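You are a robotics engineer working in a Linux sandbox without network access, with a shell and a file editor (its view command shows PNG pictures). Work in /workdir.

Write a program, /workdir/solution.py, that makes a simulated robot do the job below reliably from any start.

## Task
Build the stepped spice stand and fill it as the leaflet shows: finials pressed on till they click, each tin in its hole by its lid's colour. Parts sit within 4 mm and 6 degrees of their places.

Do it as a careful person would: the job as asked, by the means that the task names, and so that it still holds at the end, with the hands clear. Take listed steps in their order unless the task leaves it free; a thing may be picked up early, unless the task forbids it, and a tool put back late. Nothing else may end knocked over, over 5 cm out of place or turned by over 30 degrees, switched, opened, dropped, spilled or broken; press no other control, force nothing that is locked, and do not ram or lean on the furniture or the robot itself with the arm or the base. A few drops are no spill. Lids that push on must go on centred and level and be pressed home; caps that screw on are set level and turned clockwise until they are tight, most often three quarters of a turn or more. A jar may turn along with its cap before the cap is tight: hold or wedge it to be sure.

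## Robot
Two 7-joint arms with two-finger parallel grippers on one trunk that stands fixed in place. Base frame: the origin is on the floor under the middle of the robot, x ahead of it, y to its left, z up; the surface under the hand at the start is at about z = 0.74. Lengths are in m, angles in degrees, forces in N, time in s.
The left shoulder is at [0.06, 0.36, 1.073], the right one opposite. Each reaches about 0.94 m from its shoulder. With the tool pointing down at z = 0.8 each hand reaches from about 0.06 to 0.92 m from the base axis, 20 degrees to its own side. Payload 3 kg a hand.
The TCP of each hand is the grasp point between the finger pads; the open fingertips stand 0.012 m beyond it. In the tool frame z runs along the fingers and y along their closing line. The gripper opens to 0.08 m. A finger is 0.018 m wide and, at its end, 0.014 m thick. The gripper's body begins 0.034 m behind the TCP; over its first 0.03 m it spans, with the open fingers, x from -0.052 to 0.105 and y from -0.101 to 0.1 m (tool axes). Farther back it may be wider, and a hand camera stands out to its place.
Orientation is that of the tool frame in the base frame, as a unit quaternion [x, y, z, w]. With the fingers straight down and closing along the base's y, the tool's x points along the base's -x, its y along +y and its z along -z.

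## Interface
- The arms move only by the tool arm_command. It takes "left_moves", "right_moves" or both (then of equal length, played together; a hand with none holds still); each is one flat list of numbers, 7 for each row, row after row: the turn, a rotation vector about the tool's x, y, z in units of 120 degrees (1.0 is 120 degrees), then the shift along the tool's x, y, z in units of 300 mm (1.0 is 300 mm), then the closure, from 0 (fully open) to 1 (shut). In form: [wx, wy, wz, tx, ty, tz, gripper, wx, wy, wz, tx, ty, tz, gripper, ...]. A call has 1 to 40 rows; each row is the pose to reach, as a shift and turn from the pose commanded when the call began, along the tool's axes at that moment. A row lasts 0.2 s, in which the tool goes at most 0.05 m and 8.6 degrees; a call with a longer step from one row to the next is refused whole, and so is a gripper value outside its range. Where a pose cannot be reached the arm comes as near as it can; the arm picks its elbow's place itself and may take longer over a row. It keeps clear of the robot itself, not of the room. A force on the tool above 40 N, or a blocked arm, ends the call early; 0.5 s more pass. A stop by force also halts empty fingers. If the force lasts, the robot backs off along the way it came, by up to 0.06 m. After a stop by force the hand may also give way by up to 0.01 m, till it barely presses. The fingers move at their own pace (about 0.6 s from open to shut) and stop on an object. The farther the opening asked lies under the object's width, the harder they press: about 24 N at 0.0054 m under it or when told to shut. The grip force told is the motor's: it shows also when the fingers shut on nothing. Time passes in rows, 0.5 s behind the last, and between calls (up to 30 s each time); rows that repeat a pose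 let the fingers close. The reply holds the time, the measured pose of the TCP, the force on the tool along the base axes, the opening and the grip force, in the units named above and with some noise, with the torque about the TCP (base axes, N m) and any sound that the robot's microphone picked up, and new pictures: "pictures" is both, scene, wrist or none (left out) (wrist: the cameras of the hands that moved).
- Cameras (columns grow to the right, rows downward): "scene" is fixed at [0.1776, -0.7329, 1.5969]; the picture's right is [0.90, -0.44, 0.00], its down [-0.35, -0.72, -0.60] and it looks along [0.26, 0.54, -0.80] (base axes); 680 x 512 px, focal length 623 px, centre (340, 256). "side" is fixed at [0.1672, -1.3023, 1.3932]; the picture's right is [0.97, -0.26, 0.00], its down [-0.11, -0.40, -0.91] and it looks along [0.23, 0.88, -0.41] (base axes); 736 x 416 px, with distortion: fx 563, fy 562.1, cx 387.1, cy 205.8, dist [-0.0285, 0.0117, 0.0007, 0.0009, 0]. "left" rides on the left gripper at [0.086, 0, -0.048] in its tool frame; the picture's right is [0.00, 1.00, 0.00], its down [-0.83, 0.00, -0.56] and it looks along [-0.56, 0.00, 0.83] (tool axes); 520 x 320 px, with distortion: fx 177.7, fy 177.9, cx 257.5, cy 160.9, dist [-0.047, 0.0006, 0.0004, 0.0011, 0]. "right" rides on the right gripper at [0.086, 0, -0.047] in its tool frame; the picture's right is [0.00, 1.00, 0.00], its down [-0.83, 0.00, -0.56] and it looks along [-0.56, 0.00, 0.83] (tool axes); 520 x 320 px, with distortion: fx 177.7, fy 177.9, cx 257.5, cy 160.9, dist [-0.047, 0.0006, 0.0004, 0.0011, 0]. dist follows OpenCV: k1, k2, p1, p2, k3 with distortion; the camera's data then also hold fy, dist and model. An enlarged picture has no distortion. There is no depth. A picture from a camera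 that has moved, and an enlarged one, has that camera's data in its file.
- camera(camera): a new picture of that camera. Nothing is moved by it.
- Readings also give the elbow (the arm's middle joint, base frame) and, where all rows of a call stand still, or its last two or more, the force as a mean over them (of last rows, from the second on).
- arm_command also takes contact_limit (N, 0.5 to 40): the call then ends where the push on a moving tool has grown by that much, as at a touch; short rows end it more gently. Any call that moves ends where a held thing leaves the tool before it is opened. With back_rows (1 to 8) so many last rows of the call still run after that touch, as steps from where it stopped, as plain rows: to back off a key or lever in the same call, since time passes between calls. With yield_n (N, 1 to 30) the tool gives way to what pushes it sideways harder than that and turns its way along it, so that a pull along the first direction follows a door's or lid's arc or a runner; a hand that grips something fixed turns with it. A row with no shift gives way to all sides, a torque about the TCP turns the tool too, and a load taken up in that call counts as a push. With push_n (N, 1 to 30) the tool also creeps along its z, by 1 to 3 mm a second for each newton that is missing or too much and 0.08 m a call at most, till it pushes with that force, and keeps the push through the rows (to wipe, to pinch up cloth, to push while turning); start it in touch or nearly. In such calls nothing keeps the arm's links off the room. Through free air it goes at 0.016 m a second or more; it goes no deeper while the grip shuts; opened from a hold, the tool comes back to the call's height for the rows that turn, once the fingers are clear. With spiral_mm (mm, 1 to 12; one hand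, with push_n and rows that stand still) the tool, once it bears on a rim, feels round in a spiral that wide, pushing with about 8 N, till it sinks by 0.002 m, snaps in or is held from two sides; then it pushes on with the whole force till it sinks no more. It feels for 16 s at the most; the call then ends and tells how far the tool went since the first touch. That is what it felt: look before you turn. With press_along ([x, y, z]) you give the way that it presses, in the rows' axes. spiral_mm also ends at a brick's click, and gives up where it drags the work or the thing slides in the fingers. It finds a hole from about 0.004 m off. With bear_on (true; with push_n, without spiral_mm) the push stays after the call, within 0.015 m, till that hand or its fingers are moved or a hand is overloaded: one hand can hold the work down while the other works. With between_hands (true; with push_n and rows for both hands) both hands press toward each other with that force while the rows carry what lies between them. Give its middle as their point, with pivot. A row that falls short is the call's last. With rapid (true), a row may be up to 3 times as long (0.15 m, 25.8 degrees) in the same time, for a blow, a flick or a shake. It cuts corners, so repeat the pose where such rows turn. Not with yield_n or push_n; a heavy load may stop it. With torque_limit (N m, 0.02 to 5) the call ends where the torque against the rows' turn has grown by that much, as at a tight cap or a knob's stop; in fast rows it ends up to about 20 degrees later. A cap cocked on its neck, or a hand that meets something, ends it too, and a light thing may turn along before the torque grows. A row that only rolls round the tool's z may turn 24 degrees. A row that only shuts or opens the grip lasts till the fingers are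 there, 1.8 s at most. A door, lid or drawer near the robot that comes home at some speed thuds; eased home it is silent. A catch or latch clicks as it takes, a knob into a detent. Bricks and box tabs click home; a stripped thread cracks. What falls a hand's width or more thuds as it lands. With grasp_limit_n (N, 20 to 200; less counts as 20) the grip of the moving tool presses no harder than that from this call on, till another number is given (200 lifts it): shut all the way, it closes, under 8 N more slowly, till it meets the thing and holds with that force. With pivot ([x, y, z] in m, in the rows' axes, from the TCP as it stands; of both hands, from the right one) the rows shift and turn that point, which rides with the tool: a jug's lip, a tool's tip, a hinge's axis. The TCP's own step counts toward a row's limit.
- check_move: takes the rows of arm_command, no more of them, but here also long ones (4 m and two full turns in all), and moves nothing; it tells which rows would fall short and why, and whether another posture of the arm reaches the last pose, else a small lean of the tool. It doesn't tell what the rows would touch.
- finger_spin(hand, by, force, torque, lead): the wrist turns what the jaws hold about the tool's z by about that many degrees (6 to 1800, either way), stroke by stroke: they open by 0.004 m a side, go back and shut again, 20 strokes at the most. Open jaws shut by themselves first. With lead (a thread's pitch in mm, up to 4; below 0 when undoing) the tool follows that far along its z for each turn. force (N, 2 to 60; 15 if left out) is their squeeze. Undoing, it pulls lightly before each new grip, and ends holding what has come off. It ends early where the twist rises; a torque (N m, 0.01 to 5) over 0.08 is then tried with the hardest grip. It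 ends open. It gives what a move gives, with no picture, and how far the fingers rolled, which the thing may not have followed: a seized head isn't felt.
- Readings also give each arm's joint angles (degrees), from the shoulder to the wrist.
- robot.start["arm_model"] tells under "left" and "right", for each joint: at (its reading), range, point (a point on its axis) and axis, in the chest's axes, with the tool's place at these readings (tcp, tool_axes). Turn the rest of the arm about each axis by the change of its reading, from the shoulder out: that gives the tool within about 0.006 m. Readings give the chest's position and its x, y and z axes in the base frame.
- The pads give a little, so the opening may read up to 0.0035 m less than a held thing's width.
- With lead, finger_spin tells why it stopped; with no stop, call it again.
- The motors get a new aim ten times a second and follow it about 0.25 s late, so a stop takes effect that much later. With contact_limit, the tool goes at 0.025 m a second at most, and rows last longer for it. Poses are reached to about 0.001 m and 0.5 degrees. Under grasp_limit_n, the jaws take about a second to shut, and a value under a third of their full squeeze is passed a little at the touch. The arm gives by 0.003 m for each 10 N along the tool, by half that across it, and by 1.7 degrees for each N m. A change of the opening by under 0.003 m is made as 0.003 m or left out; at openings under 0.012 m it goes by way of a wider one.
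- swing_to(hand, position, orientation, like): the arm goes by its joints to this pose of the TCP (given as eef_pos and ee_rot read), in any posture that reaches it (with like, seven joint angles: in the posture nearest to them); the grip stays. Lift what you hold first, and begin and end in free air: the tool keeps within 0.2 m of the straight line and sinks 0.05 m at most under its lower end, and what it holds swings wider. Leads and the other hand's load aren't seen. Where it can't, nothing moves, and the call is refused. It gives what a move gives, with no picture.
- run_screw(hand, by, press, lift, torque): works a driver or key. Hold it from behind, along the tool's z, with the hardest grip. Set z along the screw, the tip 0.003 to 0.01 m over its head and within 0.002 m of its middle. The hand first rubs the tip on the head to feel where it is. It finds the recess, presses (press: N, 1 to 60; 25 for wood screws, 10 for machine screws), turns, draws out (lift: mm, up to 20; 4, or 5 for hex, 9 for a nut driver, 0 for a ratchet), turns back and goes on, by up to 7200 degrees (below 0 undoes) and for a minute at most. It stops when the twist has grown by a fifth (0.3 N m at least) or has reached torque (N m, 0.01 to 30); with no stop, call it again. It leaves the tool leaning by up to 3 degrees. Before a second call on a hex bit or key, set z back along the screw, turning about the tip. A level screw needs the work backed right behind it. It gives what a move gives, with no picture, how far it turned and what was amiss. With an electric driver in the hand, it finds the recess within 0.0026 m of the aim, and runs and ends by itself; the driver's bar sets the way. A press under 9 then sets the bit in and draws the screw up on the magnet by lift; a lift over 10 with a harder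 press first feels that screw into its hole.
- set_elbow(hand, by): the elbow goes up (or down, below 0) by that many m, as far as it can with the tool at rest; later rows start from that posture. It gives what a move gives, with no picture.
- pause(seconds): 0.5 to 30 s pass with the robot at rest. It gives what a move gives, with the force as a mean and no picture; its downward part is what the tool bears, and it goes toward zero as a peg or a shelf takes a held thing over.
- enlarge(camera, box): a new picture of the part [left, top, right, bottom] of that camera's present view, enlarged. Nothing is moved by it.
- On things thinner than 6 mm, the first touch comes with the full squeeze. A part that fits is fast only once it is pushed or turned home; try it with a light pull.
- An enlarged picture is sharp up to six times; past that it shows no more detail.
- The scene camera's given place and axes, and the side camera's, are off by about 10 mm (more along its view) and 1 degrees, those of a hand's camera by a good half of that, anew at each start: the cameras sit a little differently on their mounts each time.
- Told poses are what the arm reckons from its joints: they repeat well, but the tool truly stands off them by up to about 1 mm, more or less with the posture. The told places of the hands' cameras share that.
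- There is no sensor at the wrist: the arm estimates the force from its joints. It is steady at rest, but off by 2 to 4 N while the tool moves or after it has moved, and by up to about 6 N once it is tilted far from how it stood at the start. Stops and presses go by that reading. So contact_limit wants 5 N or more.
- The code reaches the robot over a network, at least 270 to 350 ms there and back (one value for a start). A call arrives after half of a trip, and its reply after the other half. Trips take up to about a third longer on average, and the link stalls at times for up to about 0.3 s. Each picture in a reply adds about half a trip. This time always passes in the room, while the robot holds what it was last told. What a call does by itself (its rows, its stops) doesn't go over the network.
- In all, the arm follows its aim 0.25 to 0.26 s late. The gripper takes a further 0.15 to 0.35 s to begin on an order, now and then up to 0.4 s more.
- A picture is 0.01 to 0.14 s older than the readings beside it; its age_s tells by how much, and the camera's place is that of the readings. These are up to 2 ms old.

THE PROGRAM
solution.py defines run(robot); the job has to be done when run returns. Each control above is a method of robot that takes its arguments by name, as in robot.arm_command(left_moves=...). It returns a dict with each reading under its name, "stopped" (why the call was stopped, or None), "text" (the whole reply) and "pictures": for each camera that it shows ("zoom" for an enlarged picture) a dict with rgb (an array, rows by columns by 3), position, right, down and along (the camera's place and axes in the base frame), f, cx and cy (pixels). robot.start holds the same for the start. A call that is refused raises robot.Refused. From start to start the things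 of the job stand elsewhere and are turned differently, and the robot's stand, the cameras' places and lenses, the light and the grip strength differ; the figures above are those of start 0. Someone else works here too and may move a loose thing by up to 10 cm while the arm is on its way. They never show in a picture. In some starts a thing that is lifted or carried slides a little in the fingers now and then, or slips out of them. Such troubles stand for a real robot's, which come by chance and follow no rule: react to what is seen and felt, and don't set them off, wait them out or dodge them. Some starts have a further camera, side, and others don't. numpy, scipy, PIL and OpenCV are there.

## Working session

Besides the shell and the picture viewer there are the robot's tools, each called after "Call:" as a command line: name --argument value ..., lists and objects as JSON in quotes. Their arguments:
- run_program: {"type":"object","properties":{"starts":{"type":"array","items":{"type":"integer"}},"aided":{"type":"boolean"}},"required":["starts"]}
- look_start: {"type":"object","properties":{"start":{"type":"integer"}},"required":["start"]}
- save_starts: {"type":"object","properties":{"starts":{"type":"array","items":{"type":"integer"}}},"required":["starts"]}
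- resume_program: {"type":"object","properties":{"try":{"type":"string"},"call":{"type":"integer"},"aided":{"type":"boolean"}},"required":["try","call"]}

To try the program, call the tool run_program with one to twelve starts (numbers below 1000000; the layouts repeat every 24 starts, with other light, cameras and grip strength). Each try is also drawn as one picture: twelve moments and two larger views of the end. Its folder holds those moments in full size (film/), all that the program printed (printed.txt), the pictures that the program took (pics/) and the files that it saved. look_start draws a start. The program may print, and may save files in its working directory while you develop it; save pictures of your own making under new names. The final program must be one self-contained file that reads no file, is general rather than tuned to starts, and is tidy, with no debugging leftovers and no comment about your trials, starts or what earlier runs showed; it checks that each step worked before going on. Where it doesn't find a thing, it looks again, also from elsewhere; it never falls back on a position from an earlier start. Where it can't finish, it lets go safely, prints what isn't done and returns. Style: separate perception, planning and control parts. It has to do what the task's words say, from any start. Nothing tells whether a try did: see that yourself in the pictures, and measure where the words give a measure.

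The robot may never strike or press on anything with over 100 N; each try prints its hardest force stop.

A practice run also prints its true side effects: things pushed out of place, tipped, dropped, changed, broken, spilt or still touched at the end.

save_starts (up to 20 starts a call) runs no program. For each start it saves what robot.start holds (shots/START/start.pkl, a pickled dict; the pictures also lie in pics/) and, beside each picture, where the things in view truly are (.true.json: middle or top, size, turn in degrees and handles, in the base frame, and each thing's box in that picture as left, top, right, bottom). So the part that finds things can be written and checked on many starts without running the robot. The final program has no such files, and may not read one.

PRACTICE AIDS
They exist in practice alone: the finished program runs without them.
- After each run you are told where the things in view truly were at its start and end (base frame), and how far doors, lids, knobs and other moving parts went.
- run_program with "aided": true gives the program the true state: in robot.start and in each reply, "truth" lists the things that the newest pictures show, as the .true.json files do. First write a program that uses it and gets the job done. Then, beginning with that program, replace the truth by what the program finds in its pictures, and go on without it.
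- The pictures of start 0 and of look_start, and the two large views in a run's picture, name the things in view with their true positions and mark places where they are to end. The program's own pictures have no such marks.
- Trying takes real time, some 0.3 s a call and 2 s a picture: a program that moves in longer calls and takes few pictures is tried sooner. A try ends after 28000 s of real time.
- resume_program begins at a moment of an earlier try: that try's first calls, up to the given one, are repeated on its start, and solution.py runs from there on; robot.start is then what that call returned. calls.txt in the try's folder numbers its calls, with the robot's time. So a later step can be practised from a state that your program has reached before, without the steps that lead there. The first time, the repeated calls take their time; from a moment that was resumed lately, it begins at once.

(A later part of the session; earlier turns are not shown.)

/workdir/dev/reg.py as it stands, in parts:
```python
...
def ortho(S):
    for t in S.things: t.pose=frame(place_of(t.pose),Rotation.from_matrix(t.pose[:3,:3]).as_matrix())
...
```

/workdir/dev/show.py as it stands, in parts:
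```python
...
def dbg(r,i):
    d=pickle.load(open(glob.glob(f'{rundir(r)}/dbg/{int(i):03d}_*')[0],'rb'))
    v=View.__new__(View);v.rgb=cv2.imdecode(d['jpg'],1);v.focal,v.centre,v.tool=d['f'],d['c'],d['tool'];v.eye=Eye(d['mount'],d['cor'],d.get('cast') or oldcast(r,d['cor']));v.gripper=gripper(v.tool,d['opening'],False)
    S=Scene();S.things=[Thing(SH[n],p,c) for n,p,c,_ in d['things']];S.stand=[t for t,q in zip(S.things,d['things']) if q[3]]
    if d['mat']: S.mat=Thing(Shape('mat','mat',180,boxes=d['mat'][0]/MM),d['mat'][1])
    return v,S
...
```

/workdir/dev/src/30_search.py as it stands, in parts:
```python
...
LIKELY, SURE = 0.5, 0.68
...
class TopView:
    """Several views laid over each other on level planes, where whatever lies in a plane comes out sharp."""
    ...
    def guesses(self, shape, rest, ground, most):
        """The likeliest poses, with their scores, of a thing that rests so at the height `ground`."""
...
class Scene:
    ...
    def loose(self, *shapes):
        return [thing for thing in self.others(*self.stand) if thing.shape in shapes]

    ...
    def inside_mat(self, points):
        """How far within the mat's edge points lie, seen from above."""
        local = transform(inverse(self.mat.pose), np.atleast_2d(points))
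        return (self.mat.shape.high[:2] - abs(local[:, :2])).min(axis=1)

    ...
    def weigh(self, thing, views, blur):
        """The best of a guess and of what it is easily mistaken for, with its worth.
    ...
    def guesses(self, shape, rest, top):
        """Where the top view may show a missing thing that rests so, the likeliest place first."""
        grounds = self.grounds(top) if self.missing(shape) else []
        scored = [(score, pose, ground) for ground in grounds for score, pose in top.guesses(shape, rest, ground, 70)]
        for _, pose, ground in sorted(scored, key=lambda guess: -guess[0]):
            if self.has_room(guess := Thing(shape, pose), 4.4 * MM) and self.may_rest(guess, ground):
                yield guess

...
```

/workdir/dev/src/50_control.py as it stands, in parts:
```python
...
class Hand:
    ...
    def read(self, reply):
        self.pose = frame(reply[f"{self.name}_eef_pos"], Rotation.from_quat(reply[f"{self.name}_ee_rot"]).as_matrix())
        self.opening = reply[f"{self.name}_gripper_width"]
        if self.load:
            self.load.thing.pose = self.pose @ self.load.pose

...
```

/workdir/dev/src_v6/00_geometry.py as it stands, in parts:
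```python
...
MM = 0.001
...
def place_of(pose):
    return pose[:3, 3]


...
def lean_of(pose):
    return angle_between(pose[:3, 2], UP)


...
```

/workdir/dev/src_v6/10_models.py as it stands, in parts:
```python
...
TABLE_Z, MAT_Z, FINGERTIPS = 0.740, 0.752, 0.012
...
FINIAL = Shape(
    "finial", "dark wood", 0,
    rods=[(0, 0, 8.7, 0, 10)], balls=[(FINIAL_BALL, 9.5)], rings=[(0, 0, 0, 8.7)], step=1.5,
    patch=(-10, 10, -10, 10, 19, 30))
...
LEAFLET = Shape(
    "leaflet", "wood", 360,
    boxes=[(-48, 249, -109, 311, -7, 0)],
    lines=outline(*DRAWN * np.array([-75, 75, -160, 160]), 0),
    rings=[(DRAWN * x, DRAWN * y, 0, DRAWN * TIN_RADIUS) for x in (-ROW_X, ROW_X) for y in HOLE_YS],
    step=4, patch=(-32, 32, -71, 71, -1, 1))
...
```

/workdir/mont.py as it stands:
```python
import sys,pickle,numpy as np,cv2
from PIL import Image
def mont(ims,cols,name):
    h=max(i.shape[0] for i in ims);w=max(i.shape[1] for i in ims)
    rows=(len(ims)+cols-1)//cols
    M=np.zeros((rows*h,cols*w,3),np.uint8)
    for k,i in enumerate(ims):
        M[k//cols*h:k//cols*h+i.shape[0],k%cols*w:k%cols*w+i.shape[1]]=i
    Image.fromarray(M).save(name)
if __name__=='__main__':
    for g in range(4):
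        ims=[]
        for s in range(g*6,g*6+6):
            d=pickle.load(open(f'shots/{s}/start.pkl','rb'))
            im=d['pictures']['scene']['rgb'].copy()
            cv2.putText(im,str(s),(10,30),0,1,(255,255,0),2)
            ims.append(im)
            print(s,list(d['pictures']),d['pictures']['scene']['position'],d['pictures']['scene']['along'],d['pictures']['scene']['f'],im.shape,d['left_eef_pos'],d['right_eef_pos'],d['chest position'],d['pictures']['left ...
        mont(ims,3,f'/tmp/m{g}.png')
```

```bash
cd /workdir/dev; cat src/30_search.py
```

```text
# ======================================================================================
# Perception: finding things, their colours and the ground
# ======================================================================================

# Tints of the things' skins, each with its spread, of the tins' lids, and of the plinth's top.
SKINS = {
    "wood": ((0.27, -0.41, 4.6), (0.2, 0.22, 1.8)),
    "dark wood": ((0.27, -0.19, 4.1), (0.21, 0.2, 0.8)),
    "label": ((0.08, -0.16, 4.9), (0.15, 0.17, 1.2)),
    "mat": ((-0.27, -0.06, 4.3), (0.17, 0.17, 1.2)),
}
LIDS = {
    "black": (0.01, -0.04, 4.15), "blue": (-0.13, 0.37, 4.6), "brown": (0.22, -0.19, 4.5), "green": (-0.44, -0.6, 4.2),
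    "orange": (0.56, -0.56, 4.6), "purple": (0.35, 0.37, 4.5), "red": (0.73, -0.09, 4.6), "teal": (-0.75, -0.08, 4.4),
    "white": (0.03, -0.07, 5.15), "yellow": (0.18, -1.15, 4.8),
}
PLINTH_TINT = (0.26, -0.355, 4.85)
CELL, LAYER, WAYS = 2.5 * MM, 6 * MM, 12
LIKELY, SURE = 0.5, 0.68
SNUG = (1, 1, 0.7, 0.5, 0.5, 0.5)  # how freely a part that sits in the stand may move in a fit

# The ways in which a thing may rest, on level ground or propped up, each with the span of headings that differ.
# The usual way comes first.
RESTS = {
    PLINTH: [(frame(), 180)],
    SIDE: [(turn(x=lean), 360) for lean in (0, 90, -90, 108, -108, 75, -75)],
    RISER: [(frame(), 180), (turn(y=14), 360), (turn(y=90), 180), (turn(x=10), 360)],
    RAIL: [(frame(), 180), (turn(x=16), 360)],
    FINIAL: [(frame(), 0), (turn(x=88), 360)],
    TIN: [(frame(), 0)] + [(turn(x=lean), 360) for lean in (90, 68, 45, 22)],
    LEAFLET: [(turn(y=-60), 90)],
}

# A fit may stick this far from the truth: a rail's by a hole or two, a finial's at an edge nearby.
NEAR_MISSES = {RAIL: [(0, y) for y in HOLE_YS], FINIAL: [(0, 0), (4, 0), (-4, 0), (0, 4), (0, -4)]}


def likeness(tints, skin):
    middle, spread = SKINS[skin]
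    return 1 / (1 + norm((tints - np.float32(middle)) / np.float32(spread)) ** 6)


def tints_on(points, thing, views, others):
    """The tints that the views show at those of a thing's points that they see."""
    tints = [np.empty((0, 3))]
    for view in views:
        if len(seen := points[view.sees(points, thing, others)]):
            tints.append(view.eye.tint(view.sample(view.smooth, view.project(seen)[0])))
    return np.vstack(tints)


def colour_cast(plinth, views):
    """By how much the views show the plinth's top redder and bluer than it is."""
    top = PLINTH.surface[(PLINTH.surface[:, 2] > (PLINTH_TOP - 0.1) * MM) & (abs(PLINTH.surface[:, 1]) < 0.1)]
    tint = np.median(tints_on(transform(plinth.pose, top), plinth, views, []), axis=0)
    return tuple((tint - PLINTH_TINT) * (1, 1, 0))


def tin_tint(tin, views, others, low=67, high=81):
    """The colour of a tin between two heights, at first that of its lid; None if too little of it shows."""
    points = TIN.surface[(TIN.surface[:, 2] > low * MM) & (TIN.surface[:, 2] < high * MM)]
    tints = tints_on(transform(tin.pose, points), tin, views, others)
    return np.median(tints, axis=0) if len(tints) > 5 else None


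def colour_misses(tints, colours):
    """How far each tint (rows) is from each lid's colour (columns), which the light may make paler or deeper."""
    tints, lids = np.reshape(tints, (-1, 1, 3)), np.reshape([LIDS[colour] for colour in colours], (-1, 3))
    return np.min([norm((tints - lids * (depth, depth, 1)) * (1, 1, 0.4)) + 0.3 * abs(depth - 1)
                   for depth in (0.7, 1, 1.3)], axis=0)


def name_colours(tints, colours):
    """A different colour for each tint, the likeliest all in all, and how far each is from its colour."""
    misses = colour_misses(tints, colours)
    rows, columns = linear_sum_assignment(misses ** 2)
    return [colours[k] for k in columns], misses[rows, columns]


def credit(thing, views, others):
    """From 0 to 1, how well the pictures bear a thing out by its edges and by its skin or its lid."""
    support, count = edge_support([thing], views, others)
    tints = tints_on(transform(thing.pose, thing.shape.skin_points), thing, views, others)
    skin = min(1.0, 2 * (likeness(tints, thing.shape.skin).sum() + 2) / (len(tints) + 2))
    lid = tin_tint(thing, views, others) if thing.colour else None
    if lid is not None and colour_misses(lid, [thing.colour]) < 0.5:
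        skin = 1.0
    return support * skin * min(1.0, count / 12)


def overlap(a, b):
    """How deep two things lie in one another."""
    if not a.near(b):
        return 0.0
    gaps = (one.distance(transform(other.pose, other.shape.bulk)).min() for one, other in ((a, b), (b, a)))
    return max(0.0, -min(gaps))


@cache
def stencil(shape, rest):
    """A resting thing seen from above: its pose, points on its edges with their bearings, points on its skin."""
    thing = Thing(shape, RESTS[shape][rest][0] @ frame(-shape.creases[0].mean(axis=0)))
    thing.pose = shift(z=-thing.surface[:, 2].min()) @ thing.pose
    eye = np.array([0.001, 0.002, 10.0])
    points, ways = shape.contour(transform(inverse(thing.pose), eye))
    points, ways = transform(thing.pose, points), ways @ thing.pose[:3, :3].T
    gaps = points[None] - points[:, None]
    covered = ((norm(gaps[..., :2]) < 0.7 * shape.step + 0.8 * MM) & (gaps[..., 2] > 4 * MM)).any(axis=1)
    keep = ~covered & ~thing.hides(points, eye, 0.4 * MM) & (abs(ways[:, 2]) < 0.8)
    points, bearings = points[keep], np.degrees(np.arctan2(ways[keep, 1], ways[keep, 0]))
    skin = transform(thing.pose, shape.skin_points)
    skin = skin[~thing.hides(skin + MM * UP, eye, 0.1 * MM) & (thing.distance(skin + MM * UP) > 0.3 * MM)]
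    few = np.random.default_rng(0).permutation(len(points))[:64]
    return thing.pose, points[few], bearings[few], skin[:20]


class TopView:
    """Several views laid over each other on level planes, where whatever lies in a plane comes out sharp."""

    def __init__(self, views, middle, half, ignored=()):
        self.views, self.masks, self.layers = views, [view.mask(ignored) for view in views], {}
        self.middle, self.half, self.close = np.array(middle), np.array(half), max(half) < 0.3
        spans = [np.arange(m - h, m + h, CELL) for m, h in zip(middle, half)]
        self.grid = np.stack(np.meshgrid(*spans, indexing="ij"), axis=-1)

    def covers(self, point, margin):
        return (abs(point[:2] - self.middle) < self.half - margin).all()

    def pictures(self, z):
        """Each view's colours and tints on the plane at height z, and where it sees that plane."""
        for view, mask in zip(self.views, self.masks):
            pixels, _, within = view.project(np.dstack([self.grid, np.full(self.grid.shape[:2], z)]))
            seen = cv2.erode((within & (view.sample(mask, pixels) == 0)).astype(np.uint8), np.ones((3, 3)))
            rgb = view.sample(view.coarse, pixels)
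            yield rgb, view.eye.tint(rgb), seen.astype(np.float32)

    def layer(self, z):
        """Maps of the plane nearest to z: one for each bearing of an edge, one for each skin, all in per cent."""
        level = round(z / LAYER)
        if level not in self.layers:
            sums, weight = 0.0, 0.3
            for rgb, tints, seen in self.pictures(level * LAYER):
                gx, gy = (cv2.Sobel(np.log(rgb + 10), -1, dy, 1 - dy, ksize=3, scale=1 / 8) for dy in (0, 1))
                xx, yy, xy = (gx * gx).sum(axis=2), (gy * gy).sum(axis=2), (gx * gy).sum(axis=2)
                ridge = (xx + yy) / (cv2.dilate(xx + yy, np.ones((5, 5))) + 1e-6)
                maps = [np.sqrt(ridge) * part / (xx + yy + 0.012) for part in (yy - xx, -2 * xy)]
                sums = sums + seen * np.array(maps + [likeness(tints, skin) for skin in SKINS])
                weight = weight + seen
            cos, sin, *skins = 100 * sums / weight
            edges = [np.int8(np.round(cos * np.cos(t) + sin * np.sin(t))) for t in np.arange(WAYS) * 2 * np.pi / WAYS]
            self.layers[level] = edges, dict(zip(SKINS, np.int8(np.round(skins))))
        return self.layers[level]

    def gather(self, maps, offsets):
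        """The mean of the maps, each read at its offset from every cell."""
        total, size = np.zeros(self.grid.shape[:2], np.int16), self.grid.shape[:2]
        for source, cells in zip(maps, np.round(offsets[:, :2] / CELL).astype(int)):
            into = tuple(slice(max(0, -c), max(0, n - max(0, c))) for c, n in zip(cells, size))
            total[into] += source[tuple(slice(max(0, c), max(0, n + min(0, c))) for c, n in zip(cells, size))]
        return total / np.float32(100 * len(offsets))

    def guesses(self, shape, rest, ground, most):
        """The likeliest poses, with their scores, of a thing that rests so at the height `ground`."""
        pose, points, bearings, skin = stencil(shape, rest)
        span = RESTS[shape][rest][1]
        headings = spaced(-span / 2, span / 2, min(np.degrees(1.6 * CELL / norm(points[:, :2]).max()), 15))
        best, which = np.zeros(self.grid.shape[:2], np.float32), np.zeros(self.grid.shape[:2])
        lengthwise = abs(wrap(bearings, 180)) < 45
        for heading in headings:
            ways = np.round((bearings + heading) * WAYS / 180).astype(int) % WAYS
            maps = [self.layer(ground + p[2])[0][k] for p, k in zip(points, ways)]
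            offsets = transform(turn(z=heading), points)
            along, across = (self.gather(compress(maps, part), offsets[part]) for part in (lengthwise, ~lengthwise))
            if shape.period:
                score = across + (along - across) * lengthwise.mean()
            else:  # both have to show, or any long edge would pass for a lying tin
                score = np.sqrt(np.maximum(along, 0) * np.maximum(across, 0))
            if len(skin):
                maps = [self.layer(ground + p[2])[1][shape.skin] for p in skin]
                score *= 0.2 + 0.8 * self.gather(maps, transform(turn(z=heading), skin))
            which[score > best] = heading
            best = np.maximum(best, score)
        peaks = np.argwhere((best == cv2.dilate(best, np.ones((7, 7)))) & (best > 0.08))
        peaks = sorted(map(tuple, peaks), key=lambda cell: -best[cell])[:most]
        return [(best[cell], shift(*self.grid[cell], ground) @ turn(z=which[cell]) @ pose) for cell in peaks]


def find_mat(views, middle, half):
    """The mat, as the rectangle round all that has its colour."""
    top = TopView(views, middle, half)
    green = (top.layer(MAT_Z)[1]["mat"] > 45).astype(np.uint8)
    count, labels, sizes, _ = cv2.connectedComponentsWithStats(cv2.morphologyEx(green, cv2.MORPH_OPEN, np.ones((2, 2))))
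    if count < 2:
        return None
    areas = sizes[1:, cv2.CC_STAT_AREA]
    points = top.grid[np.isin(labels, 1 + np.flatnonzero(areas > 0.04 * areas.max()))]
    (x, y), (a, b), heading = cv2.minAreaRect((points / MM).astype(np.float32))
    shape = Shape("mat", "mat", 180, boxes=[(-a / 2, a / 2, -b / 2, b / 2, (TABLE_Z - MAT_Z) / MM, 0)])
    return Thing(shape, shift(x * MM, y * MM, MAT_Z) @ turn(z=heading))


def read_leaflet(leaflet, views):
    """The lids' colours in the leaflet's picture, back row first, each row from the left; None if unclear."""
    ring = np.array([(np.cos(t), np.sin(t), 0) for t in range(8)]) * 10
    tints = []
    for x, y in product((ROW_X, -ROW_X), HOLE_YS):
        seen = tints_on(transform(leaflet.pose, (ring + (x, y, 0)) * DRAWN * MM), leaflet, views, [])
        if not len(seen):
            return None
        tints.append(np.median(seen, axis=0))
    colours, misses = name_colours(tints, list(LIDS))
    return colours if misses.max() < 0.6 else None


class Scene:
    """What is known of the things on the table. `stand` holds the plinth and what is seated on it."""

    KIT = {PLINTH: 1, LEAFLET: 1, RAIL: 2, SIDE: 2, RISER: 1, TIN: 10, FINIAL: 4}
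    PARTS = (RAIL, SIDE, RISER, TIN, FINIAL)

    def __init__(self):
        self.things, self.stand, self.mat = [], [], None

    def others(self, *things):
        return [other for other in self.things if other not in things]

    def loose(self, *shapes):
        return [thing for thing in self.others(*self.stand) if thing.shape in shapes]

    def missing(self, shape):
        return self.KIT[shape] - sum(thing.shape is shape for thing in self.things)

    def missing_parts(self):
        return sum(map(self.missing, self.PARTS))

    def inside_mat(self, points):
        """How far within the mat's edge points lie, seen from above."""
        local = transform(inverse(self.mat.pose), np.atleast_2d(points))
        return (self.mat.shape.high[:2] - abs(local[:, :2])).min(axis=1)

    def beneath(self, thing):
        """The parts that a part lies over."""
        if thing.shape not in self.PARTS:
            return []
        return [other for other in self.others(*self.loose(LEAFLET)) if thing.near(other) and thing.lies_over(other)]

    def grounds(self, top):
        """The heights at which a thing may rest: on the mat, on the table and, in a close view, on other things."""
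        near = [thing for thing in self.others(*self.loose(LEAFLET)) if top.covers(thing.middle, -thing.shape.radius)]
        summit = max((thing.corners[:, 2].max() for thing in near if top.close), default=MAT_Z)
        return [MAT_Z, TABLE_Z, *np.arange(MAT_Z + 9 * MM, summit + 4 * MM, 9 * MM)]

    def may_rest(self, thing, ground):
        if any(leaflet.hides(thing.middle[None], thing.middle + (-1, 0, 1), 0.0)[0] for leaflet in self.loose(LEAFLET)):
            return False
        if ground > MAT_Z:
            return any(other.distance(thing.surface - 6 * MM * UP).min() < 0 for other in self.beneath(thing))
        if self.mat is None:
            return ground == MAT_Z
        inside = self.inside_mat(thing.middle)[0]
        return inside > -12 * MM if ground == MAT_Z else inside < 8 * MM

    def looseness(self, thing):
        """How freely a resting thing may move in a fit: it is level unless it lies on the mat's edge or a thing."""
        inside = self.inside_mat(thing.corners) if self.mat else np.ones(1)
        level = inside.min() > 0 or inside.max() < 0 or (thing.shape.period == 0 and lean_of(thing.pose) < 20)
        if thing not in self.stand:
            level &= not self.beneath(thing)
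        return (6, 6, 0.7, 0.3, 0.3, 5) if level else (6, 6, 5, 8, 8, 5)

    def settle(self, thing, views, blur):
        """Fit a resting thing to the views, and tell how well they bear it out."""
        fit([Group([thing], self.looseness(thing))], views, self.things, blur)
        return credit(thing, views, self.things)

    def weigh(self, thing, views, blur):
        """The best of a guess and of what it is easily mistaken for, with its worth.

        A guess is worth less if it is mostly hidden, or lies over other things, whose edges might pass for its own.
        """
        def worth_of(twin):
            worth = self.settle(twin, views, blur)
            if self.beneath(twin):
                worth *= 0.65 if twin.shape is FINIAL else 0.8
            shown, whole = (edge_support([twin], views, others)[1] for others in (self.things, []))
            return worth * min(1.0, shown / (0.45 * whole + 1))

        def best(poses):
            twins = [Thing(thing.shape, pose) for pose in poses]
            return max(((worth_of(twin), twin) for twin in twins), key=lambda pair: pair[0])

        poses = [thing.pose]
        if thing.shape in (SIDE, PLINTH):
            poses.append(frame(thing.middle) @ turn(z=180) @ frame(-thing.middle) @ thing.pose)
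        elif thing.shape.period == 0 and lean_of(thing.pose) > 40:
            poses.append(thing.pose @ shift(z=thing.shape.high[2]) @ turn(x=180))
        worth, thing = best(poses)
        for _ in range(2):
            if thing.shape in NEAR_MISSES and 0.25 < worth < 0.8:
                worth, thing = best(thing.pose @ shift(x * MM, y * MM) for x, y in NEAR_MISSES[thing.shape])
        return worth, thing

    def fit_held(self, thing, tool, views, blur):
        """Fit a held thing, which may have slid down between the pads, and tell how well its edges match."""
        best, held = (-1.0, thing.pose), thing.pose
        for slide in (0, 6, 12, 18):
            if best[0] < SURE:
                thing.pose = shift(z=-slide * MM) @ held
                fit([Group([thing], (3, 0.7, 1.5 + slide / 4, 0.7, 4, 0.7), tool)], views, self.things, blur)
                support = edge_support([thing], views, self.things)[0] - slide / 200
                best = max(best, (support, thing.pose), key=lambda pair: pair[0])
        support, thing.pose = best
        return support

    def has_room(self, thing, slack=3.5 * MM):
        """Whether a thing is clear of the others. Tins have twice the slack, as they give way in their holes."""
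        return all(overlap(thing, other) < slack * (1 + (thing.shape is other.shape is TIN)) for other in self.things)

    def guesses(self, shape, rest, top):
        """Where the top view may show a missing thing that rests so, the likeliest place first."""
        grounds = self.grounds(top) if self.missing(shape) else []
        scored = [(score, pose, ground) for ground in grounds for score, pose in top.guesses(shape, rest, ground, 70)]
        for _, pose, ground in sorted(scored, key=lambda guess: -guess[0]):
            if self.has_room(guess := Thing(shape, pose), 4.4 * MM) and self.may_rest(guess, ground):
                yield guess

    def find(self, shape, top, blur=3 * MM):
        """Add those things of a shape that are missing and that the top view shows."""
        doubtful = []
        for rest in range(len(RESTS[shape])):
            patience = len(doubtful) + (24 if top.close else 4 + self.missing(shape))
            for guess in self.guesses(shape, rest, top):
                worth, thing = self.weigh(guess, top.views, blur)
                if worth > SURE and self.has_room(thing):
                    self.things.append(thing)
                else:
                    doubtful.append((worth, thing))
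                if len(doubtful) >= patience or not self.missing(shape):
                    break
        for worth, thing in sorted(doubtful, key=lambda pair: -pair[0]):
            if self.missing(shape) and worth > LIKELY and self.has_room(thing):
                self.things.append(thing)

    def find_at(self, thing, views):
        """Add a missing thing if the views show its edges right where it is supposed to be."""
        if self.missing(thing.shape) and self.has_room(thing):
            fit([Group([thing], SNUG)], views, self.things, 2 * MM)
            support, count = edge_support([thing], views, self.things)
            if support > LIKELY and count > 100:
                self.things.append(thing)

    def review(self, top):
        """Fit the stand and the loose things in a top view anew, and forget those that have gone."""
        if top.covers(self.stand[0].middle, -0.05):
            self.refind_stand(top)
        for thing in self.loose(*self.PARTS):
            if top.covers(thing.middle, 0.03) and self.settle(thing, top.views, 2 * MM) < LIKELY:
                self.things.remove(thing)

    def refind_stand(self, top):
        """Fit the stand where it was or, if it isn't there, wherever the top view shows a plinth."""
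        def tried_at(pose):
            parts = [Thing(thing.shape, pose @ inverse(self.stand[0].pose) @ thing.pose) for thing in self.stand]
            fit([Group(parts, (6, 6, 0.3, 0.05, 0.05, 3))], top.views, self.others(*self.stand), 3 * MM)
            return edge_support(parts, top.views, parts + self.others(*self.stand))[0], parts

        trials = [tried_at(self.stand[0].pose)]
        if trials[0][0] < SURE:
            guesses = top.guesses(PLINTH, 0, MAT_Z, 3)
            trials += [tried_at(pose @ turn(z=flip)) for _, pose in guesses for flip in (0, 180)]
        support, parts = max(trials, key=lambda trial: trial[0])
        if support > LIKELY:
            for thing, part in zip(self.stand, parts):
                thing.pose = part.pose

    def confirm_colour(self, tin, views):
        """Whether a close view bears out a tin's colour; if not, it swaps colours with the tin that had its own.

        The lid's top may glare, so its side is used, set against the cream label in the same light.
        """
        lid, label = (tin_tint(tin, views, self.things, *span) for span in ((67, 79), (20, 52)))
        if lid is None or label is None:
            return True
        tins = self.loose(TIN)
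        misses = colour_misses(lid - label + SKINS["label"][0], [other.colour for other in tins])[0]
        best = tins[np.argmin(misses - [0.25 * (other is tin) for other in tins])]
        tin.colour, best.colour = best.colour, tin.colour
        return best is tin

    def name_tins(self, views):
        """Give the tins that have no colour yet one of those that are left; forget those that fit none."""
        tints = {tin: tin_tint(tin, views, self.things) for tin in self.loose(TIN) if not tin.colour}
        seen = [tin for tin in tints if tints[tin] is not None]
        left = [colour for colour in LIDS if all(thing.colour != colour for thing in self.things)]
        for tin, colour, miss in zip(seen, *name_colours([tints[tin] for tin in seen], left)):
            tin.colour = colour if miss < 0.45 else ""
        self.things = [thing for thing in self.things if thing.colour or thing.shape is not TIN]
```

```bash
cd /workdir/dev; cat src/10_models.py
```

```text
# ======================================================================================
# Models of the things (their figures in millimetres)
# ======================================================================================

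def spaced(low, high, step):
    """The middles of equal pieces of a span, none longer than `step`."""
    count = max(1, int(np.ceil((high - low) / step)))
    return low + (np.arange(count) + 0.5) * (high - low) / count


def outline(x0, x1, y0, y1, z):
    corners = [(x0, y0, z), (x1, y0, z), (x1, y1, z), (x0, y1, z)]
    return list(zip(corners, corners[1:] + corners[:1]))


def box_edges(x0, x1, y0, y1, z0, z1):
    uprights = [((x, y, z0), (x, y, z1)) for x in (x0, x1) for y in (y0, y1)]
    return outline(x0, x1, y0, y1, z0) + outline(x0, x1, y0, y1, z1) + uprights


class Shape:
    """A rigid thing: the solids that it fills and the edges that a camera sees on it.

    boxes and slots: (x0, x1, y0, y1, z0, z1); rods and bores: upright (x, y, radius, z0, z1);
    balls: (z, radius); lines: pairs of points; rings: level circles (x, y, z, radius).
    `period` is the turn about z after which it looks the same, 0 for a round thing.
    `skin` names its colour, which it has all over or within the box `patch`.
    """

    def __init__(self, name, skin, period, boxes=(), rods=(), balls=(), slots=(), bores=(), lines=(), rings=(),
                 step=4.0, patch=(-999, 999) * 3):
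        self.name, self.skin, self.period, self.step = name, skin, period, step * MM
        self.boxes, self.rods, self.balls, self.slots, self.bores, self.lines, self.rings, self.patch = (
            np.array(items, float) * MM for items in (boxes, rods, balls, slots, bores, lines, rings, patch))
        ends = [(b[0::2], b[1::2]) for b in self.boxes]
        ends += [((x - r, y - r, z0), (x + r, y + r, z1)) for x, y, r, z0, z1 in self.rods]
        ends += [((-r, -r, z - r), (r, r, z + r)) for z, r in self.balls]
        self.low, self.high = np.min(ends, axis=(0, 1)), np.max(ends, axis=(0, 1))
        self.middle = (self.low + self.high) / 2
        self.radius = norm(self.high - self.low) / 2
        self.corners = np.array(list(product(*zip(self.low, self.high))))
        self.box_corners = np.array([corner for low, high in ends for corner in product(*zip(low, high))])

    @cached_property
    def creases(self):
        """Points and directions along the edges that don't depend on the viewpoint."""
        points, ways = [np.empty((0, 3))], [np.empty((0, 3))]
        for a, b in self.lines:
            along = spaced(0, norm(b - a), self.step)[:, None]
            points.append(a + along * unit(b - a))
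            ways.append(np.tile(unit(b - a), (len(along), 1)))
        for x, y, z, r in self.rings:
            t = spaced(0, 2 * np.pi, min(self.step / r, 0.5))
            points.append(np.c_[x + r * np.cos(t), y + r * np.sin(t), np.full(len(t), z)])
            ways.append(np.c_[-np.sin(t), np.cos(t), 0 * t])
        return np.vstack(points), np.vstack(ways)

    def contour(self, eye):
        """Points and directions along all edges and outlines as seen from `eye`, hidden or not."""
        points, ways = [self.creases[0]], [self.creases[1]]
        for x, y, r, z0, z1 in self.rods:
            offset = eye[:2] - (x, y)
            if norm(offset) > 1.5 * r:
                z = spaced(z0, z1, min(self.step, 2.5 * MM))
                for t in np.radians(bearing(offset)) + np.arccos(r / norm(offset)) * np.array([1, -1]):
                    points.append(np.c_[0 * z + x + r * np.cos(t), 0 * z + y + r * np.sin(t), z])
                    ways.append(np.tile(UP, (len(z), 1)))
        for z, r in self.balls:
            sight = eye - z * UP
            near = min(r / norm(sight), 0.9)
            a = unit(np.cross(sight, [0.3, 0.9, 0.1]))
            b = np.cross(unit(sight), a)
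            t = spaced(0, 2 * np.pi, self.step / r)[:, None]
            rim = z * UP + r * near * unit(sight) + r * np.sqrt(1 - near ** 2) * (np.cos(t) * a + np.sin(t) * b)
            free = ~self.hides(rim, 2 * rim - eye, 0.3 * MM)
            points.append(rim[free])
            ways.append((np.cos(t) * b - np.sin(t) * a)[free])
        return np.vstack(points), np.vstack(ways)

    @cached_property
    def surface(self):
        """Points spread over the outside."""
        step, points = 1.5 * self.step, []
        for box in self.boxes:
            spans = [spaced(box[2 * i], box[2 * i + 1], step) for i in range(3)]
            for i in range(3):
                points += product(*spans[:i], box[2 * i:2 * i + 2], *spans[i + 1:])
        for x, y, r, z0, z1 in self.rods:
            circle = [(np.cos(t), np.sin(t)) for t in spaced(0, 2 * np.pi, min(step / r, 1.0))]
            points += [(x + r * c, y + r * s, z) for c, s in circle for z in spaced(z0, z1, step)]
            points += [(x + k * r * c, y + k * r * s, z) for c, s in circle for k in (0.4, 0.8) for z in (z0, z1)]
        for z, r in self.balls:
            points += list(z * UP + r * unit(np.array(list(product(spaced(-1, 1, 0.5), repeat=3)))))
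        points = np.array(points)
        return points[np.abs(self.distance(points)) < 0.2 * MM]

    @cached_property
    def bulk(self):
        """Points over the outside and, at half height, inside."""
        core = np.vstack([self.surface[::4] * (1, 1, 0) + self.middle * UP, self.middle])
        return np.vstack([self.surface, core[self.distance(core) < -3 * MM]])

    @cached_property
    def skin_points(self):
        points = self.surface[((self.surface >= self.patch[0::2]) & (self.surface <= self.patch[1::2])).all(axis=1)]
        return np.random.default_rng(0).permutation(points)[:300]

    def distance(self, points):
        """Signed distance of points from the solid, below zero inside."""
        def outside(excess):
            return norm(np.maximum(excess, 0)) + np.minimum(excess.max(axis=1), 0)

        def from_box(box):
            return outside(np.maximum(box[0::2] - points, points - box[1::2]))

        def from_rod(rod):
            x, y, r, z0, z1 = rod
            return outside(np.c_[norm(points[:, :2] - (x, y)) - r, np.maximum(z0 - points[:, 2], points[:, 2] - z1)])

        solids = [*map(from_box, self.boxes), *map(from_rod, self.rods)]
        solids += [norm(points - z * UP) - r for z, r in self.balls]
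        hollows = [*map(from_box, self.slots), *map(from_rod, self.bores)]
        return np.max([np.min(solids, axis=0)] + [-gap for gap in hollows], axis=0)

    def hides(self, points, eye, shrink):
        """Which points lie behind the solid, taken `shrink` smaller all round, as seen from `eye`."""
        rays = eye - points + 1e-12
        hidden = np.zeros(len(points), bool)

        def crosses(enter, leave):
            return (enter < leave) & (leave > 0) & (enter < 1)

        def through_round(offset, ray, r):
            a, b = (ray * ray).sum(axis=1), (offset * ray).sum(axis=1)
            root = np.sqrt(np.maximum(b * b - a * ((offset * offset).sum(axis=1) - r * r), 0))
            return (-b - root) / a, (-b + root) / a

        for box in self.boxes:
            t0, t1 = (box[0::2] + shrink - points) / rays, (box[1::2] - shrink - points) / rays
            hidden |= crosses(np.minimum(t0, t1).max(axis=1), np.maximum(t0, t1).min(axis=1))
        for x, y, r, z0, z1 in self.rods:
            enter, leave = through_round(points[:, :2] - (x, y), rays[:, :2], r - shrink)
            t0, t1 = (z0 + shrink - points[:, 2]) / rays[:, 2], (z1 - shrink - points[:, 2]) / rays[:, 2]
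            hidden |= crosses(np.maximum(enter, np.minimum(t0, t1)), np.minimum(leave, np.maximum(t0, t1)))
        for z, r in self.balls:
            hidden |= crosses(*through_round(points - z * UP, rays, r - shrink))
        return hidden


# The stand's frame: origin under the plinth's middle, x towards the high step, y along the rails.
PLINTH_TOP, SLOT_FLOOR, SLOT_Y, ROW_X, RISER_PIN_Y, RISER_PIN = 20, 8, 137, 31, 76.5, 14
LOW_STEP, HIGH_STEP, SIDE_PIN, RISER_HEIGHT, RAIL_HEIGHT, TIN_HEIGHT = 42, 77, 18, 35, 9, 80
HOLE_YS = (102, 51, 0, -51, -102)
FINIAL_BALL, FINIAL_HEIGHT, TIN_RADIUS = 14, 23.5, 18.3
TABLE_Z, MAT_Z, FINGERTIPS = 0.740, 0.752, 0.012

PLINTH = Shape(
    "plinth", "wood", 360,
    boxes=[(-75, 75, -160, 160, 0, PLINTH_TOP)],
    rods=[(ROW_X, y, 4, PLINTH_TOP, PLINTH_TOP + RISER_PIN) for y in (-RISER_PIN_Y, RISER_PIN_Y)],
    slots=[(-62.8, 62.8, y - 8.8, y + 8.8, SLOT_FLOOR, 50) for y in (-SLOT_Y, SLOT_Y)],
    lines=box_edges(-75, 75, -160, 160, 0, PLINTH_TOP)
    + [line for y in (-SLOT_Y, SLOT_Y) for line in outline(-62.8, 62.8, y - 8.8, y + 8.8, PLINTH_TOP)],
    rings=[(ROW_X, y, PLINTH_TOP + RISER_PIN - 0.3, 3.8) for y in (-RISER_PIN_Y, RISER_PIN_Y)], step=5)

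SIDE = Shape(
    "stepped side", "wood", 360,
    boxes=[(-62, 62, -8, 8, 0, LOW_STEP), (0, 62, -8, 8, 0, HIGH_STEP)],
    rods=[(-ROW_X, 0, 4, LOW_STEP, LOW_STEP + SIDE_PIN), (ROW_X, 0, 4, HIGH_STEP, HIGH_STEP + SIDE_PIN)],
    lines=outline(-61.8, 61.8, -8, 8, 0) + outline(-61.8, 0, -8, 8, LOW_STEP) + outline(0, 61.8, -8, 8, HIGH_STEP)
    + [((x, y, z0), (x, y, z1)) for y in (-8, 8)
       for x, z0, z1 in ((-61.8, 0, LOW_STEP), (0, LOW_STEP, HIGH_STEP), (61.8, 0, HIGH_STEP))],
    rings=[(-ROW_X, 0, LOW_STEP + SIDE_PIN - 0.4, 3.9), (ROW_X, 0, HIGH_STEP + SIDE_PIN - 0.4, 3.9)], step=3)

RISER = Shape(
    "riser block", "wood", 180,
    boxes=[(-28, 28, -126, 126, 0, RISER_HEIGHT)],
    bores=[(0, y, 4.6, -20, 60) for y in (-RISER_PIN_Y, RISER_PIN_Y)],
    lines=box_edges(-28, 28, -126, 126, 0, RISER_HEIGHT),
    rings=[(0, y, z, 4.6) for y in (-RISER_PIN_Y, RISER_PIN_Y) for z in (0, RISER_HEIGHT)])

RAIL_HOLES = [(y, 19) for y in HOLE_YS] + [(-SLOT_Y, 4.55), (SLOT_Y, 4.55)]
RAIL = Shape(
    "holed rail", "wood", 180,
    boxes=[(-28, 28, -149, 149, 0, RAIL_HEIGHT)],
    bores=[(0, y, r, -30, 40) for y, r in RAIL_HOLES],
    lines=box_edges(-28, 28, -149, 149, 0, RAIL_HEIGHT),
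    rings=[(0, y, z, r) for y, r in RAIL_HOLES for z in (0, RAIL_HEIGHT)])

FINIAL = Shape(
    "finial", "dark wood", 0,
    rods=[(0, 0, 8.7, 0, 10)], balls=[(FINIAL_BALL, 9.5)], rings=[(0, 0, 0, 8.7)], step=1.5,
    patch=(-10, 10, -10, 10, 19, 30))

TIN = Shape(
    "tin", "label", 0,
    rods=[(0, 0, 18.2, 0, TIN_HEIGHT)],
    rings=[(0, 0, 0.2, 17.95), (0, 0, 79.8, 18.05)] + [(0, 0, z, TIN_RADIUS) for z in (12.6, 17.5, 54.5, 62.6, 65.7)],
    step=3, patch=(-20, 20, -20, 20, 19, 53))

# The leaflet's frame lies in the middle of its picture of the stand from above, which is drawn to this scale.
DRAWN = 0.457
LEAFLET = Shape(
    "leaflet", "wood", 360,
    boxes=[(-48, 249, -109, 311, -7, 0)],
    lines=outline(*DRAWN * np.array([-75, 75, -160, 160]), 0),
    rings=[(DRAWN * x, DRAWN * y, 0, DRAWN * TIN_RADIUS) for x in (-ROW_X, ROW_X) for y in HOLE_YS],
    step=4, patch=(-32, 32, -71, 71, -1, 1))


@dataclass(eq=False)
class Thing:
    shape: Shape
    pose: np.ndarray
    colour: str = ""

    @property
    def name(self):
        return f"{self.colour} {self.shape.name}".strip()

    @property
    def middle(self):
        return transform(self.pose, self.shape.middle)

    @property
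    def corners(self):
        return transform(self.pose, self.shape.corners)

    @property
    def surface(self):
        return transform(self.pose, self.shape.surface)

    def distance(self, points):
        return self.shape.distance(transform(inverse(self.pose), points))

    def hides(self, points, eye, shrink):
        back = inverse(self.pose)
        return self.shape.hides(transform(back, points), transform(back, eye), shrink)

    def near(self, other):
        """Whether the two are close enough that they might touch."""
        return norm(self.middle - other.middle) < self.shape.radius + other.shape.radius

    def lies_over(self, other):
        """Whether some of this thing is in the other or above it."""
        return self is not other and other.hides(self.surface, other.middle - 100 * UP, 3 * MM).any()


@cache
def gripper_shape(opening_mm, whole):
    """The hand in its tool frame: body and fingers and, if `whole`, also plug, camera and wrist."""
    boxes = [(-22, 22, -103, 103, -45, -34), (-31, 31, -104, 104, -125, -45)]
    if whole:
        boxes += [(-55, -30, -17, 17, -100, -40), (68, 110, -16, 16, -82, -36), (30, 70, -8, 8, -105, -70),
                  (-48, 48, -48, 48, -230, -105)]
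    for x, inner, outer, z0, z1 in ((9, 0, 15, -6, 12), (10, 0, 20, -12, -6), (12, 8, 27, -34, -12)):
        a, b = opening_mm / 2 + inner, opening_mm / 2 + outer
        boxes += [(-x, x, a, b, z0, z1), (-x, x, -b, -a, z0, z1)]
    return Shape("gripper", "", 360, boxes=boxes)


def gripper(pose, opening, whole=True):
    return Thing(gripper_shape(round(opening / MM), whole), pose)


# The forearm's end: z along the axis of the sixth joint, whose housing stands out to one side, x towards the elbow.
FOREARM = Shape("forearm", "", 360, rods=[(0, 0, 55, -56, 125)], boxes=[(0, 150, -40, 40, -40, 125)])
UPPER_ARM_LENGTH, FOREARM_LENGTH, FOREARM_KINK, WRIST_BACK, WRIST_ASIDE = 0.3266, 0.3928, 12.1, 0.207, 0.088
```

```bash
cd /workdir/dev; ls ../runs/056_start91/dbg | head -22 | tr '\n' ' '; python3 show.py 056_start91 1 6 7 8 9 10 38 39 40
```

```text
001_survey.pkl 002_survey.pkl 003_survey.pkl 004_survey.pkl 005_survey.pkl 006_survey.pkl 007_survey.pkl 008_survey.pkl 009_survey.pkl 010_survey.pkl 011_survey.pkl 012_survey.pkl 013_survey.pkl 014_survey.pkl 015_survey.pkl 016_survey.pkl 017_survey.pkl 018_survey.pkl 019_survey.pkl 020_inspect.pkl 021_inspect.pkl 022_inspect.pkl 
```

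View /tmp/a.png

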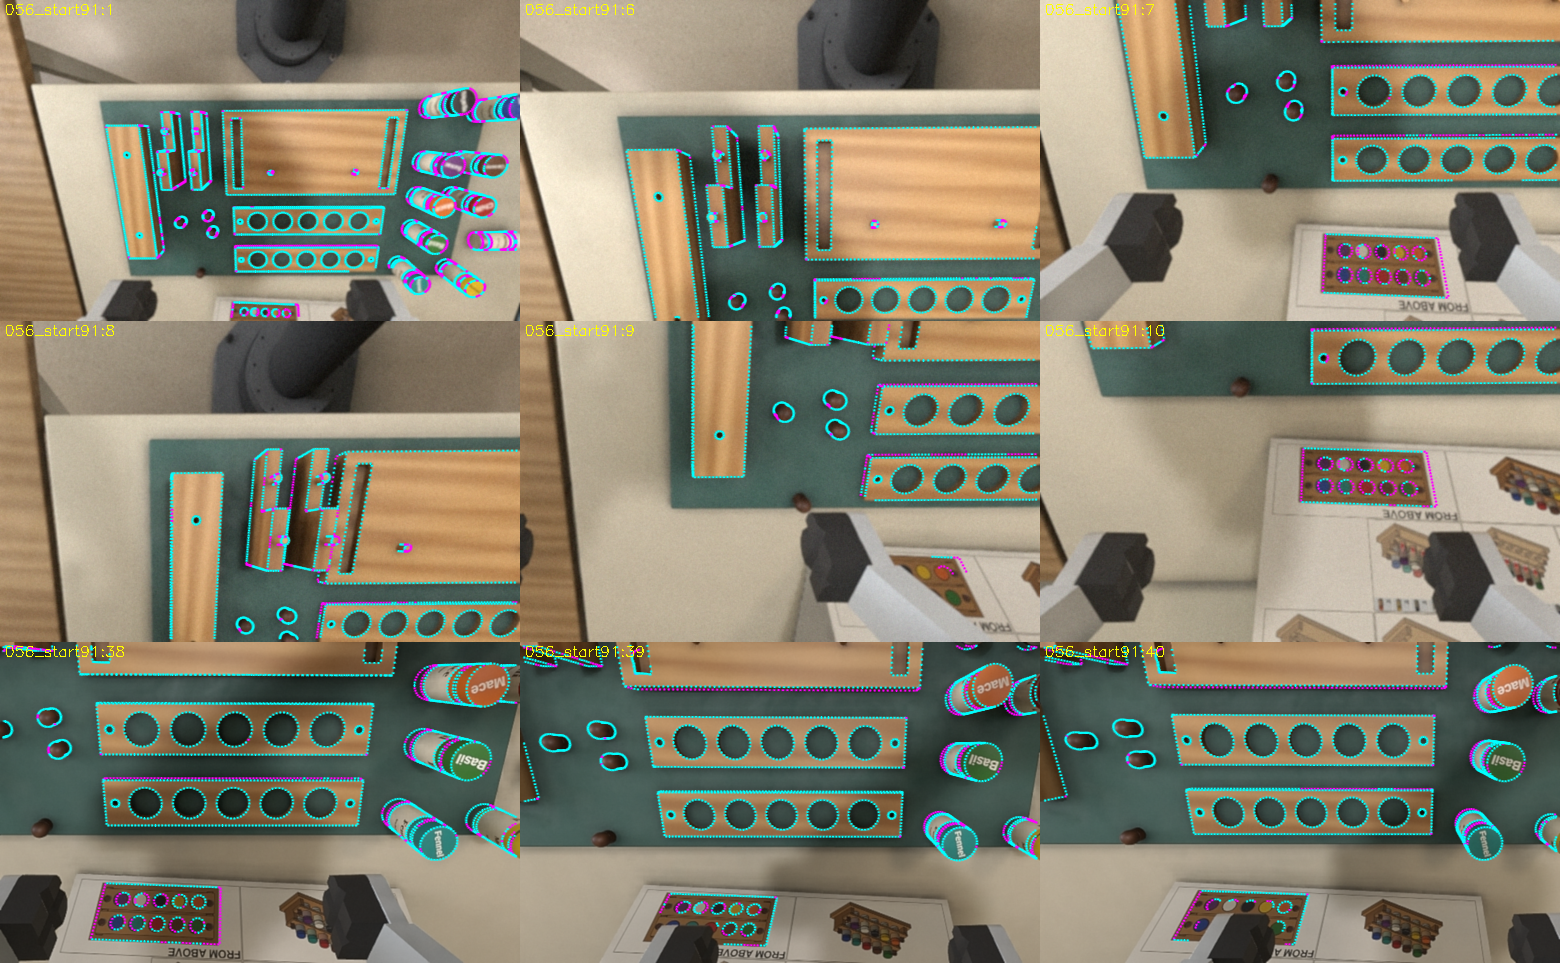

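```bash
cd /workdir/dev; cat off.py | head -30; cat > /tmp/t.py <<'E'
from reg import *
for run,true in(('056_start91',(708,-249)),('056_start92',(748,-297))):
    V=[dbg(run,k)[0] for k in range(1,20)];S=dbg(run,1)[1];ortho(S)
    high=[v for v in V if place_of(v.pose)[2]>1.1]
    middle,half=S.stand[0].middle[:2]+(0.08,-0.04),(0.3,0.56)
    top=TopView(high,middle,half,S.loose(LEAFLET))
    S.things=[t for t in S.things if t.shape is not FINIAL]
    print(run,len(high))
    for k,g in enumerate(islice(S.guesses(FINIAL,0,top),14)):
        w,t=S.weigh(g,high,3*MM);print(k,g.middle*1e3,round(w,2),t.middle*1e3,round(lean_of(t.pose)),S.inside_mat(t.middle)*1e3)
        if w>SURE: S.things.append(t)
    print([(round(s,2),(place_of(p)*1e3).round().tolist()) for s,p in top.guesses(FINIAL,0,MAT_Z,12)])
E
OMP_NUM_THREADS=1 python3 -c "exec(open('/tmp/t.py').read())"
```

```text
"""offline helpers"""
import sys,glob,pickle,json,time
sys.path.insert(0,'/workdir')
from mont import mont
for _f in sorted(glob.glob('/workdir/dev/src/*.py')): exec(compile(open(_f).read(),_f,'exec'))
np.set_printoptions(precision=3,suppress=True,linewidth=170)
STARTS=[0,2,4,5,9,10,11,14,15,17,19,23]
def truth(s):
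    T={}
    for c in ['scene','side','left','right']:
        for t in json.load(open(f'/workdir/shots/{s}/pics/000_{c}.true.json'))['things']: T[(t['name'],tuple(t['centre']))]=t
    return list(T.values())
def load(s,cam=False):
    L=pickle.load(open(f'/workdir/runs/007_start{s}/log.pkl','rb'));d=pickle.load(open(f'/workdir/shots/{s}/start.pkl','rb'))
    eyes={}
    for a in('left','right'):
        T=frame(d[a+'_eef_pos'],Rotation.from_quat(d[a+'_ee_rot']).as_matrix())
        eyes[a]=Eye(inverse(T)@camera_pose(d['pictures'][a]))
    V={}
    for l in L: V.setdefault((l['arm'],l['tag']),[]).append(View(l['pic'],eyes[l['arm']],.08))
    return eyes,V
def draw(view,things,scale=1.5,others=None):
    im=cv2.resize(view.rgb,None,fx=scale,fy=scale,interpolation=cv2.INTER_CUBIC)
    for t in things:
        tr=Trace(t,view,things if others is None else others,.0006)
        if tr.count:
            for u,m in zip(view.project(tr.points)[0],tr.matches()):
                cv2.circle(im,tuple(np.round(((u+.5)*scale-.5)*16).astype(int)),9,(0,255,255) if m>.4 else (255,0,255),-1,16,4)
    return im
def tw(T): return np.r_[place_of(T)*1e3,turn_vector(T)]
056_start91 11
0 [ 578.101 -224.34   763.75 ] 0.67 [ 578.319 -224.432  763.175] 0 [142.366]
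1 [ 590.601 -281.84   763.75 ] 0.63 [ 592.177 -280.504  763.453] 0 [123.574]
2 [ 700.601 -244.34   763.75 ] 0.65 [ 708.181 -249.345  763.389] 0 [12.503]
3 [ 610.601 -216.84   763.75 ] 0.68 [ 613.305 -217.371  763.401] 0 [107.38]
4 [403.101 113.16  763.75 ] 0.02 [401.418 112.41  764.045] 0 [33.234]
5 [ 403.101 -161.84   763.75 ] 0.03 [ 402.177 -160.906  764.31 ] 0 [33.992]
6 [ 513.101 -161.84   763.75 ] 0.04 [ 514.533 -160.959  764.281] 0 [146.349]
7 [513.101 113.16  763.75 ] 0.07 [514.6   112.251 764.116] 0 [146.415]
8 [485.601 280.66  763.75 ] 0.03 [483.728 284.157 763.743] 0 [6.765]
9 [485.601 283.16  751.75 ] 0.02 [483.787 282.562 751.751] 0 [8.361]
10 [ 328.101 -519.34   751.75 ] 0.34 [ 326.559 -521.02   751.949] 0 [-116.943]
[(np.float32(0.32), [578.0, -224.0, 752.0]), (np.float32(0.25), [591.0, -282.0, 752.0]), (np.float32(0.23), [701.0, -244.0, 752.0]), (np.float32(0.22), [611.0, -217.0, 752.0]), (np.float32(0.16), [403.0, 113.0, 752.0]), (np.float32(0.16), [403.0, -162.0, 752.0]), (np.float32(0.15), [513.0, -162.0, 752.0]), (np.float32(0.11), [513.0, 113.0, 752.0]), (np.float32(0.11), [486.0, 281.0, 752.0]), (np.float32(0.11), [526.0, -177.0, 752.0]), (np.float32(0.09), [391.0, -177.0, 752.0]), (np.float32(0.09), [693.0, -164.0, 752.0])]
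056_start92 11
0 [ 588.876 -248.052  763.75 ] 0.86 [ 589.084 -247.525  763.72 ] 0 [143.28]
1 [ 616.376 -188.052  763.75 ] 0.78 [ 617.432 -187.317  763.94 ] 0 [137.189]
2 [ 686.376 -195.552  763.75 ] 0.81 [ 687.372 -196.524  763.715] 0 [67.335]
3 [ 543.876 -145.552  763.75 ] 0.1 [ 545.682 -146.725  765.156] 0 [146.258]
4 [ 746.376 -295.552  763.75 ] 0.79 [ 747.388 -296.726  763.827] 0 [8.224]
5 [433.876 124.448 763.75 ] 0.01 [430.958 125.159 763.861] 0 [33.987]
6 [ 436.376 -148.052  763.75 ] 0.02 [ 434.213 -147.368  764.378] 0 [34.787]
7 [541.376 126.948 763.75 ] 0.1 [543.926 126.69  764.7  ] 0 [146.964]
8 [493.876 314.448 763.75 ] 0.31 [494.164 317.257 763.708] 0 [-11.13]
9 [ 638.876 -150.552  763.75 ] 0.14 [ 639.288 -149.333  763.588] 2 [114.992]
10 [ 326.376 -523.052  751.75 ] 0.43 [ 326.294 -523.781  751.466] 0 [-130.597]
11 [ 601.376 -150.552  763.75 ] 0.12 [ 603.286 -149.593  764.592] 11 [150.994]
12 [576.376 229.448 763.75 ] 0.08 [578.161 228.825 763.574] 0 [78.055]
[(np.float32(0.28), [589.0, -248.0, 752.0]), (np.float32(0.27), [616.0, -188.0, 752.0]), (np.float32(0.21), [686.0, -196.0, 752.0]), (np.float32(0.17), [544.0, -146.0, 752.0]), (np.float32(0.15), [746.0, -296.0, 752.0]), (np.float32(0.14), [434.0, 124.0, 752.0]), (np.float32(0.13), [436.0, -148.0, 752.0]), (np.float32(0.13), [541.0, 127.0, 752.0]), (np.float32(0.12), [559.0, -161.0, 752.0]), (np.float32(0.1), [424.0, -163.0, 752.0]), (np.float32(0.1), [554.0, 142.0, 752.0]), (np.float32(0.1), [636.0, 257.0, 752.0])]
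```

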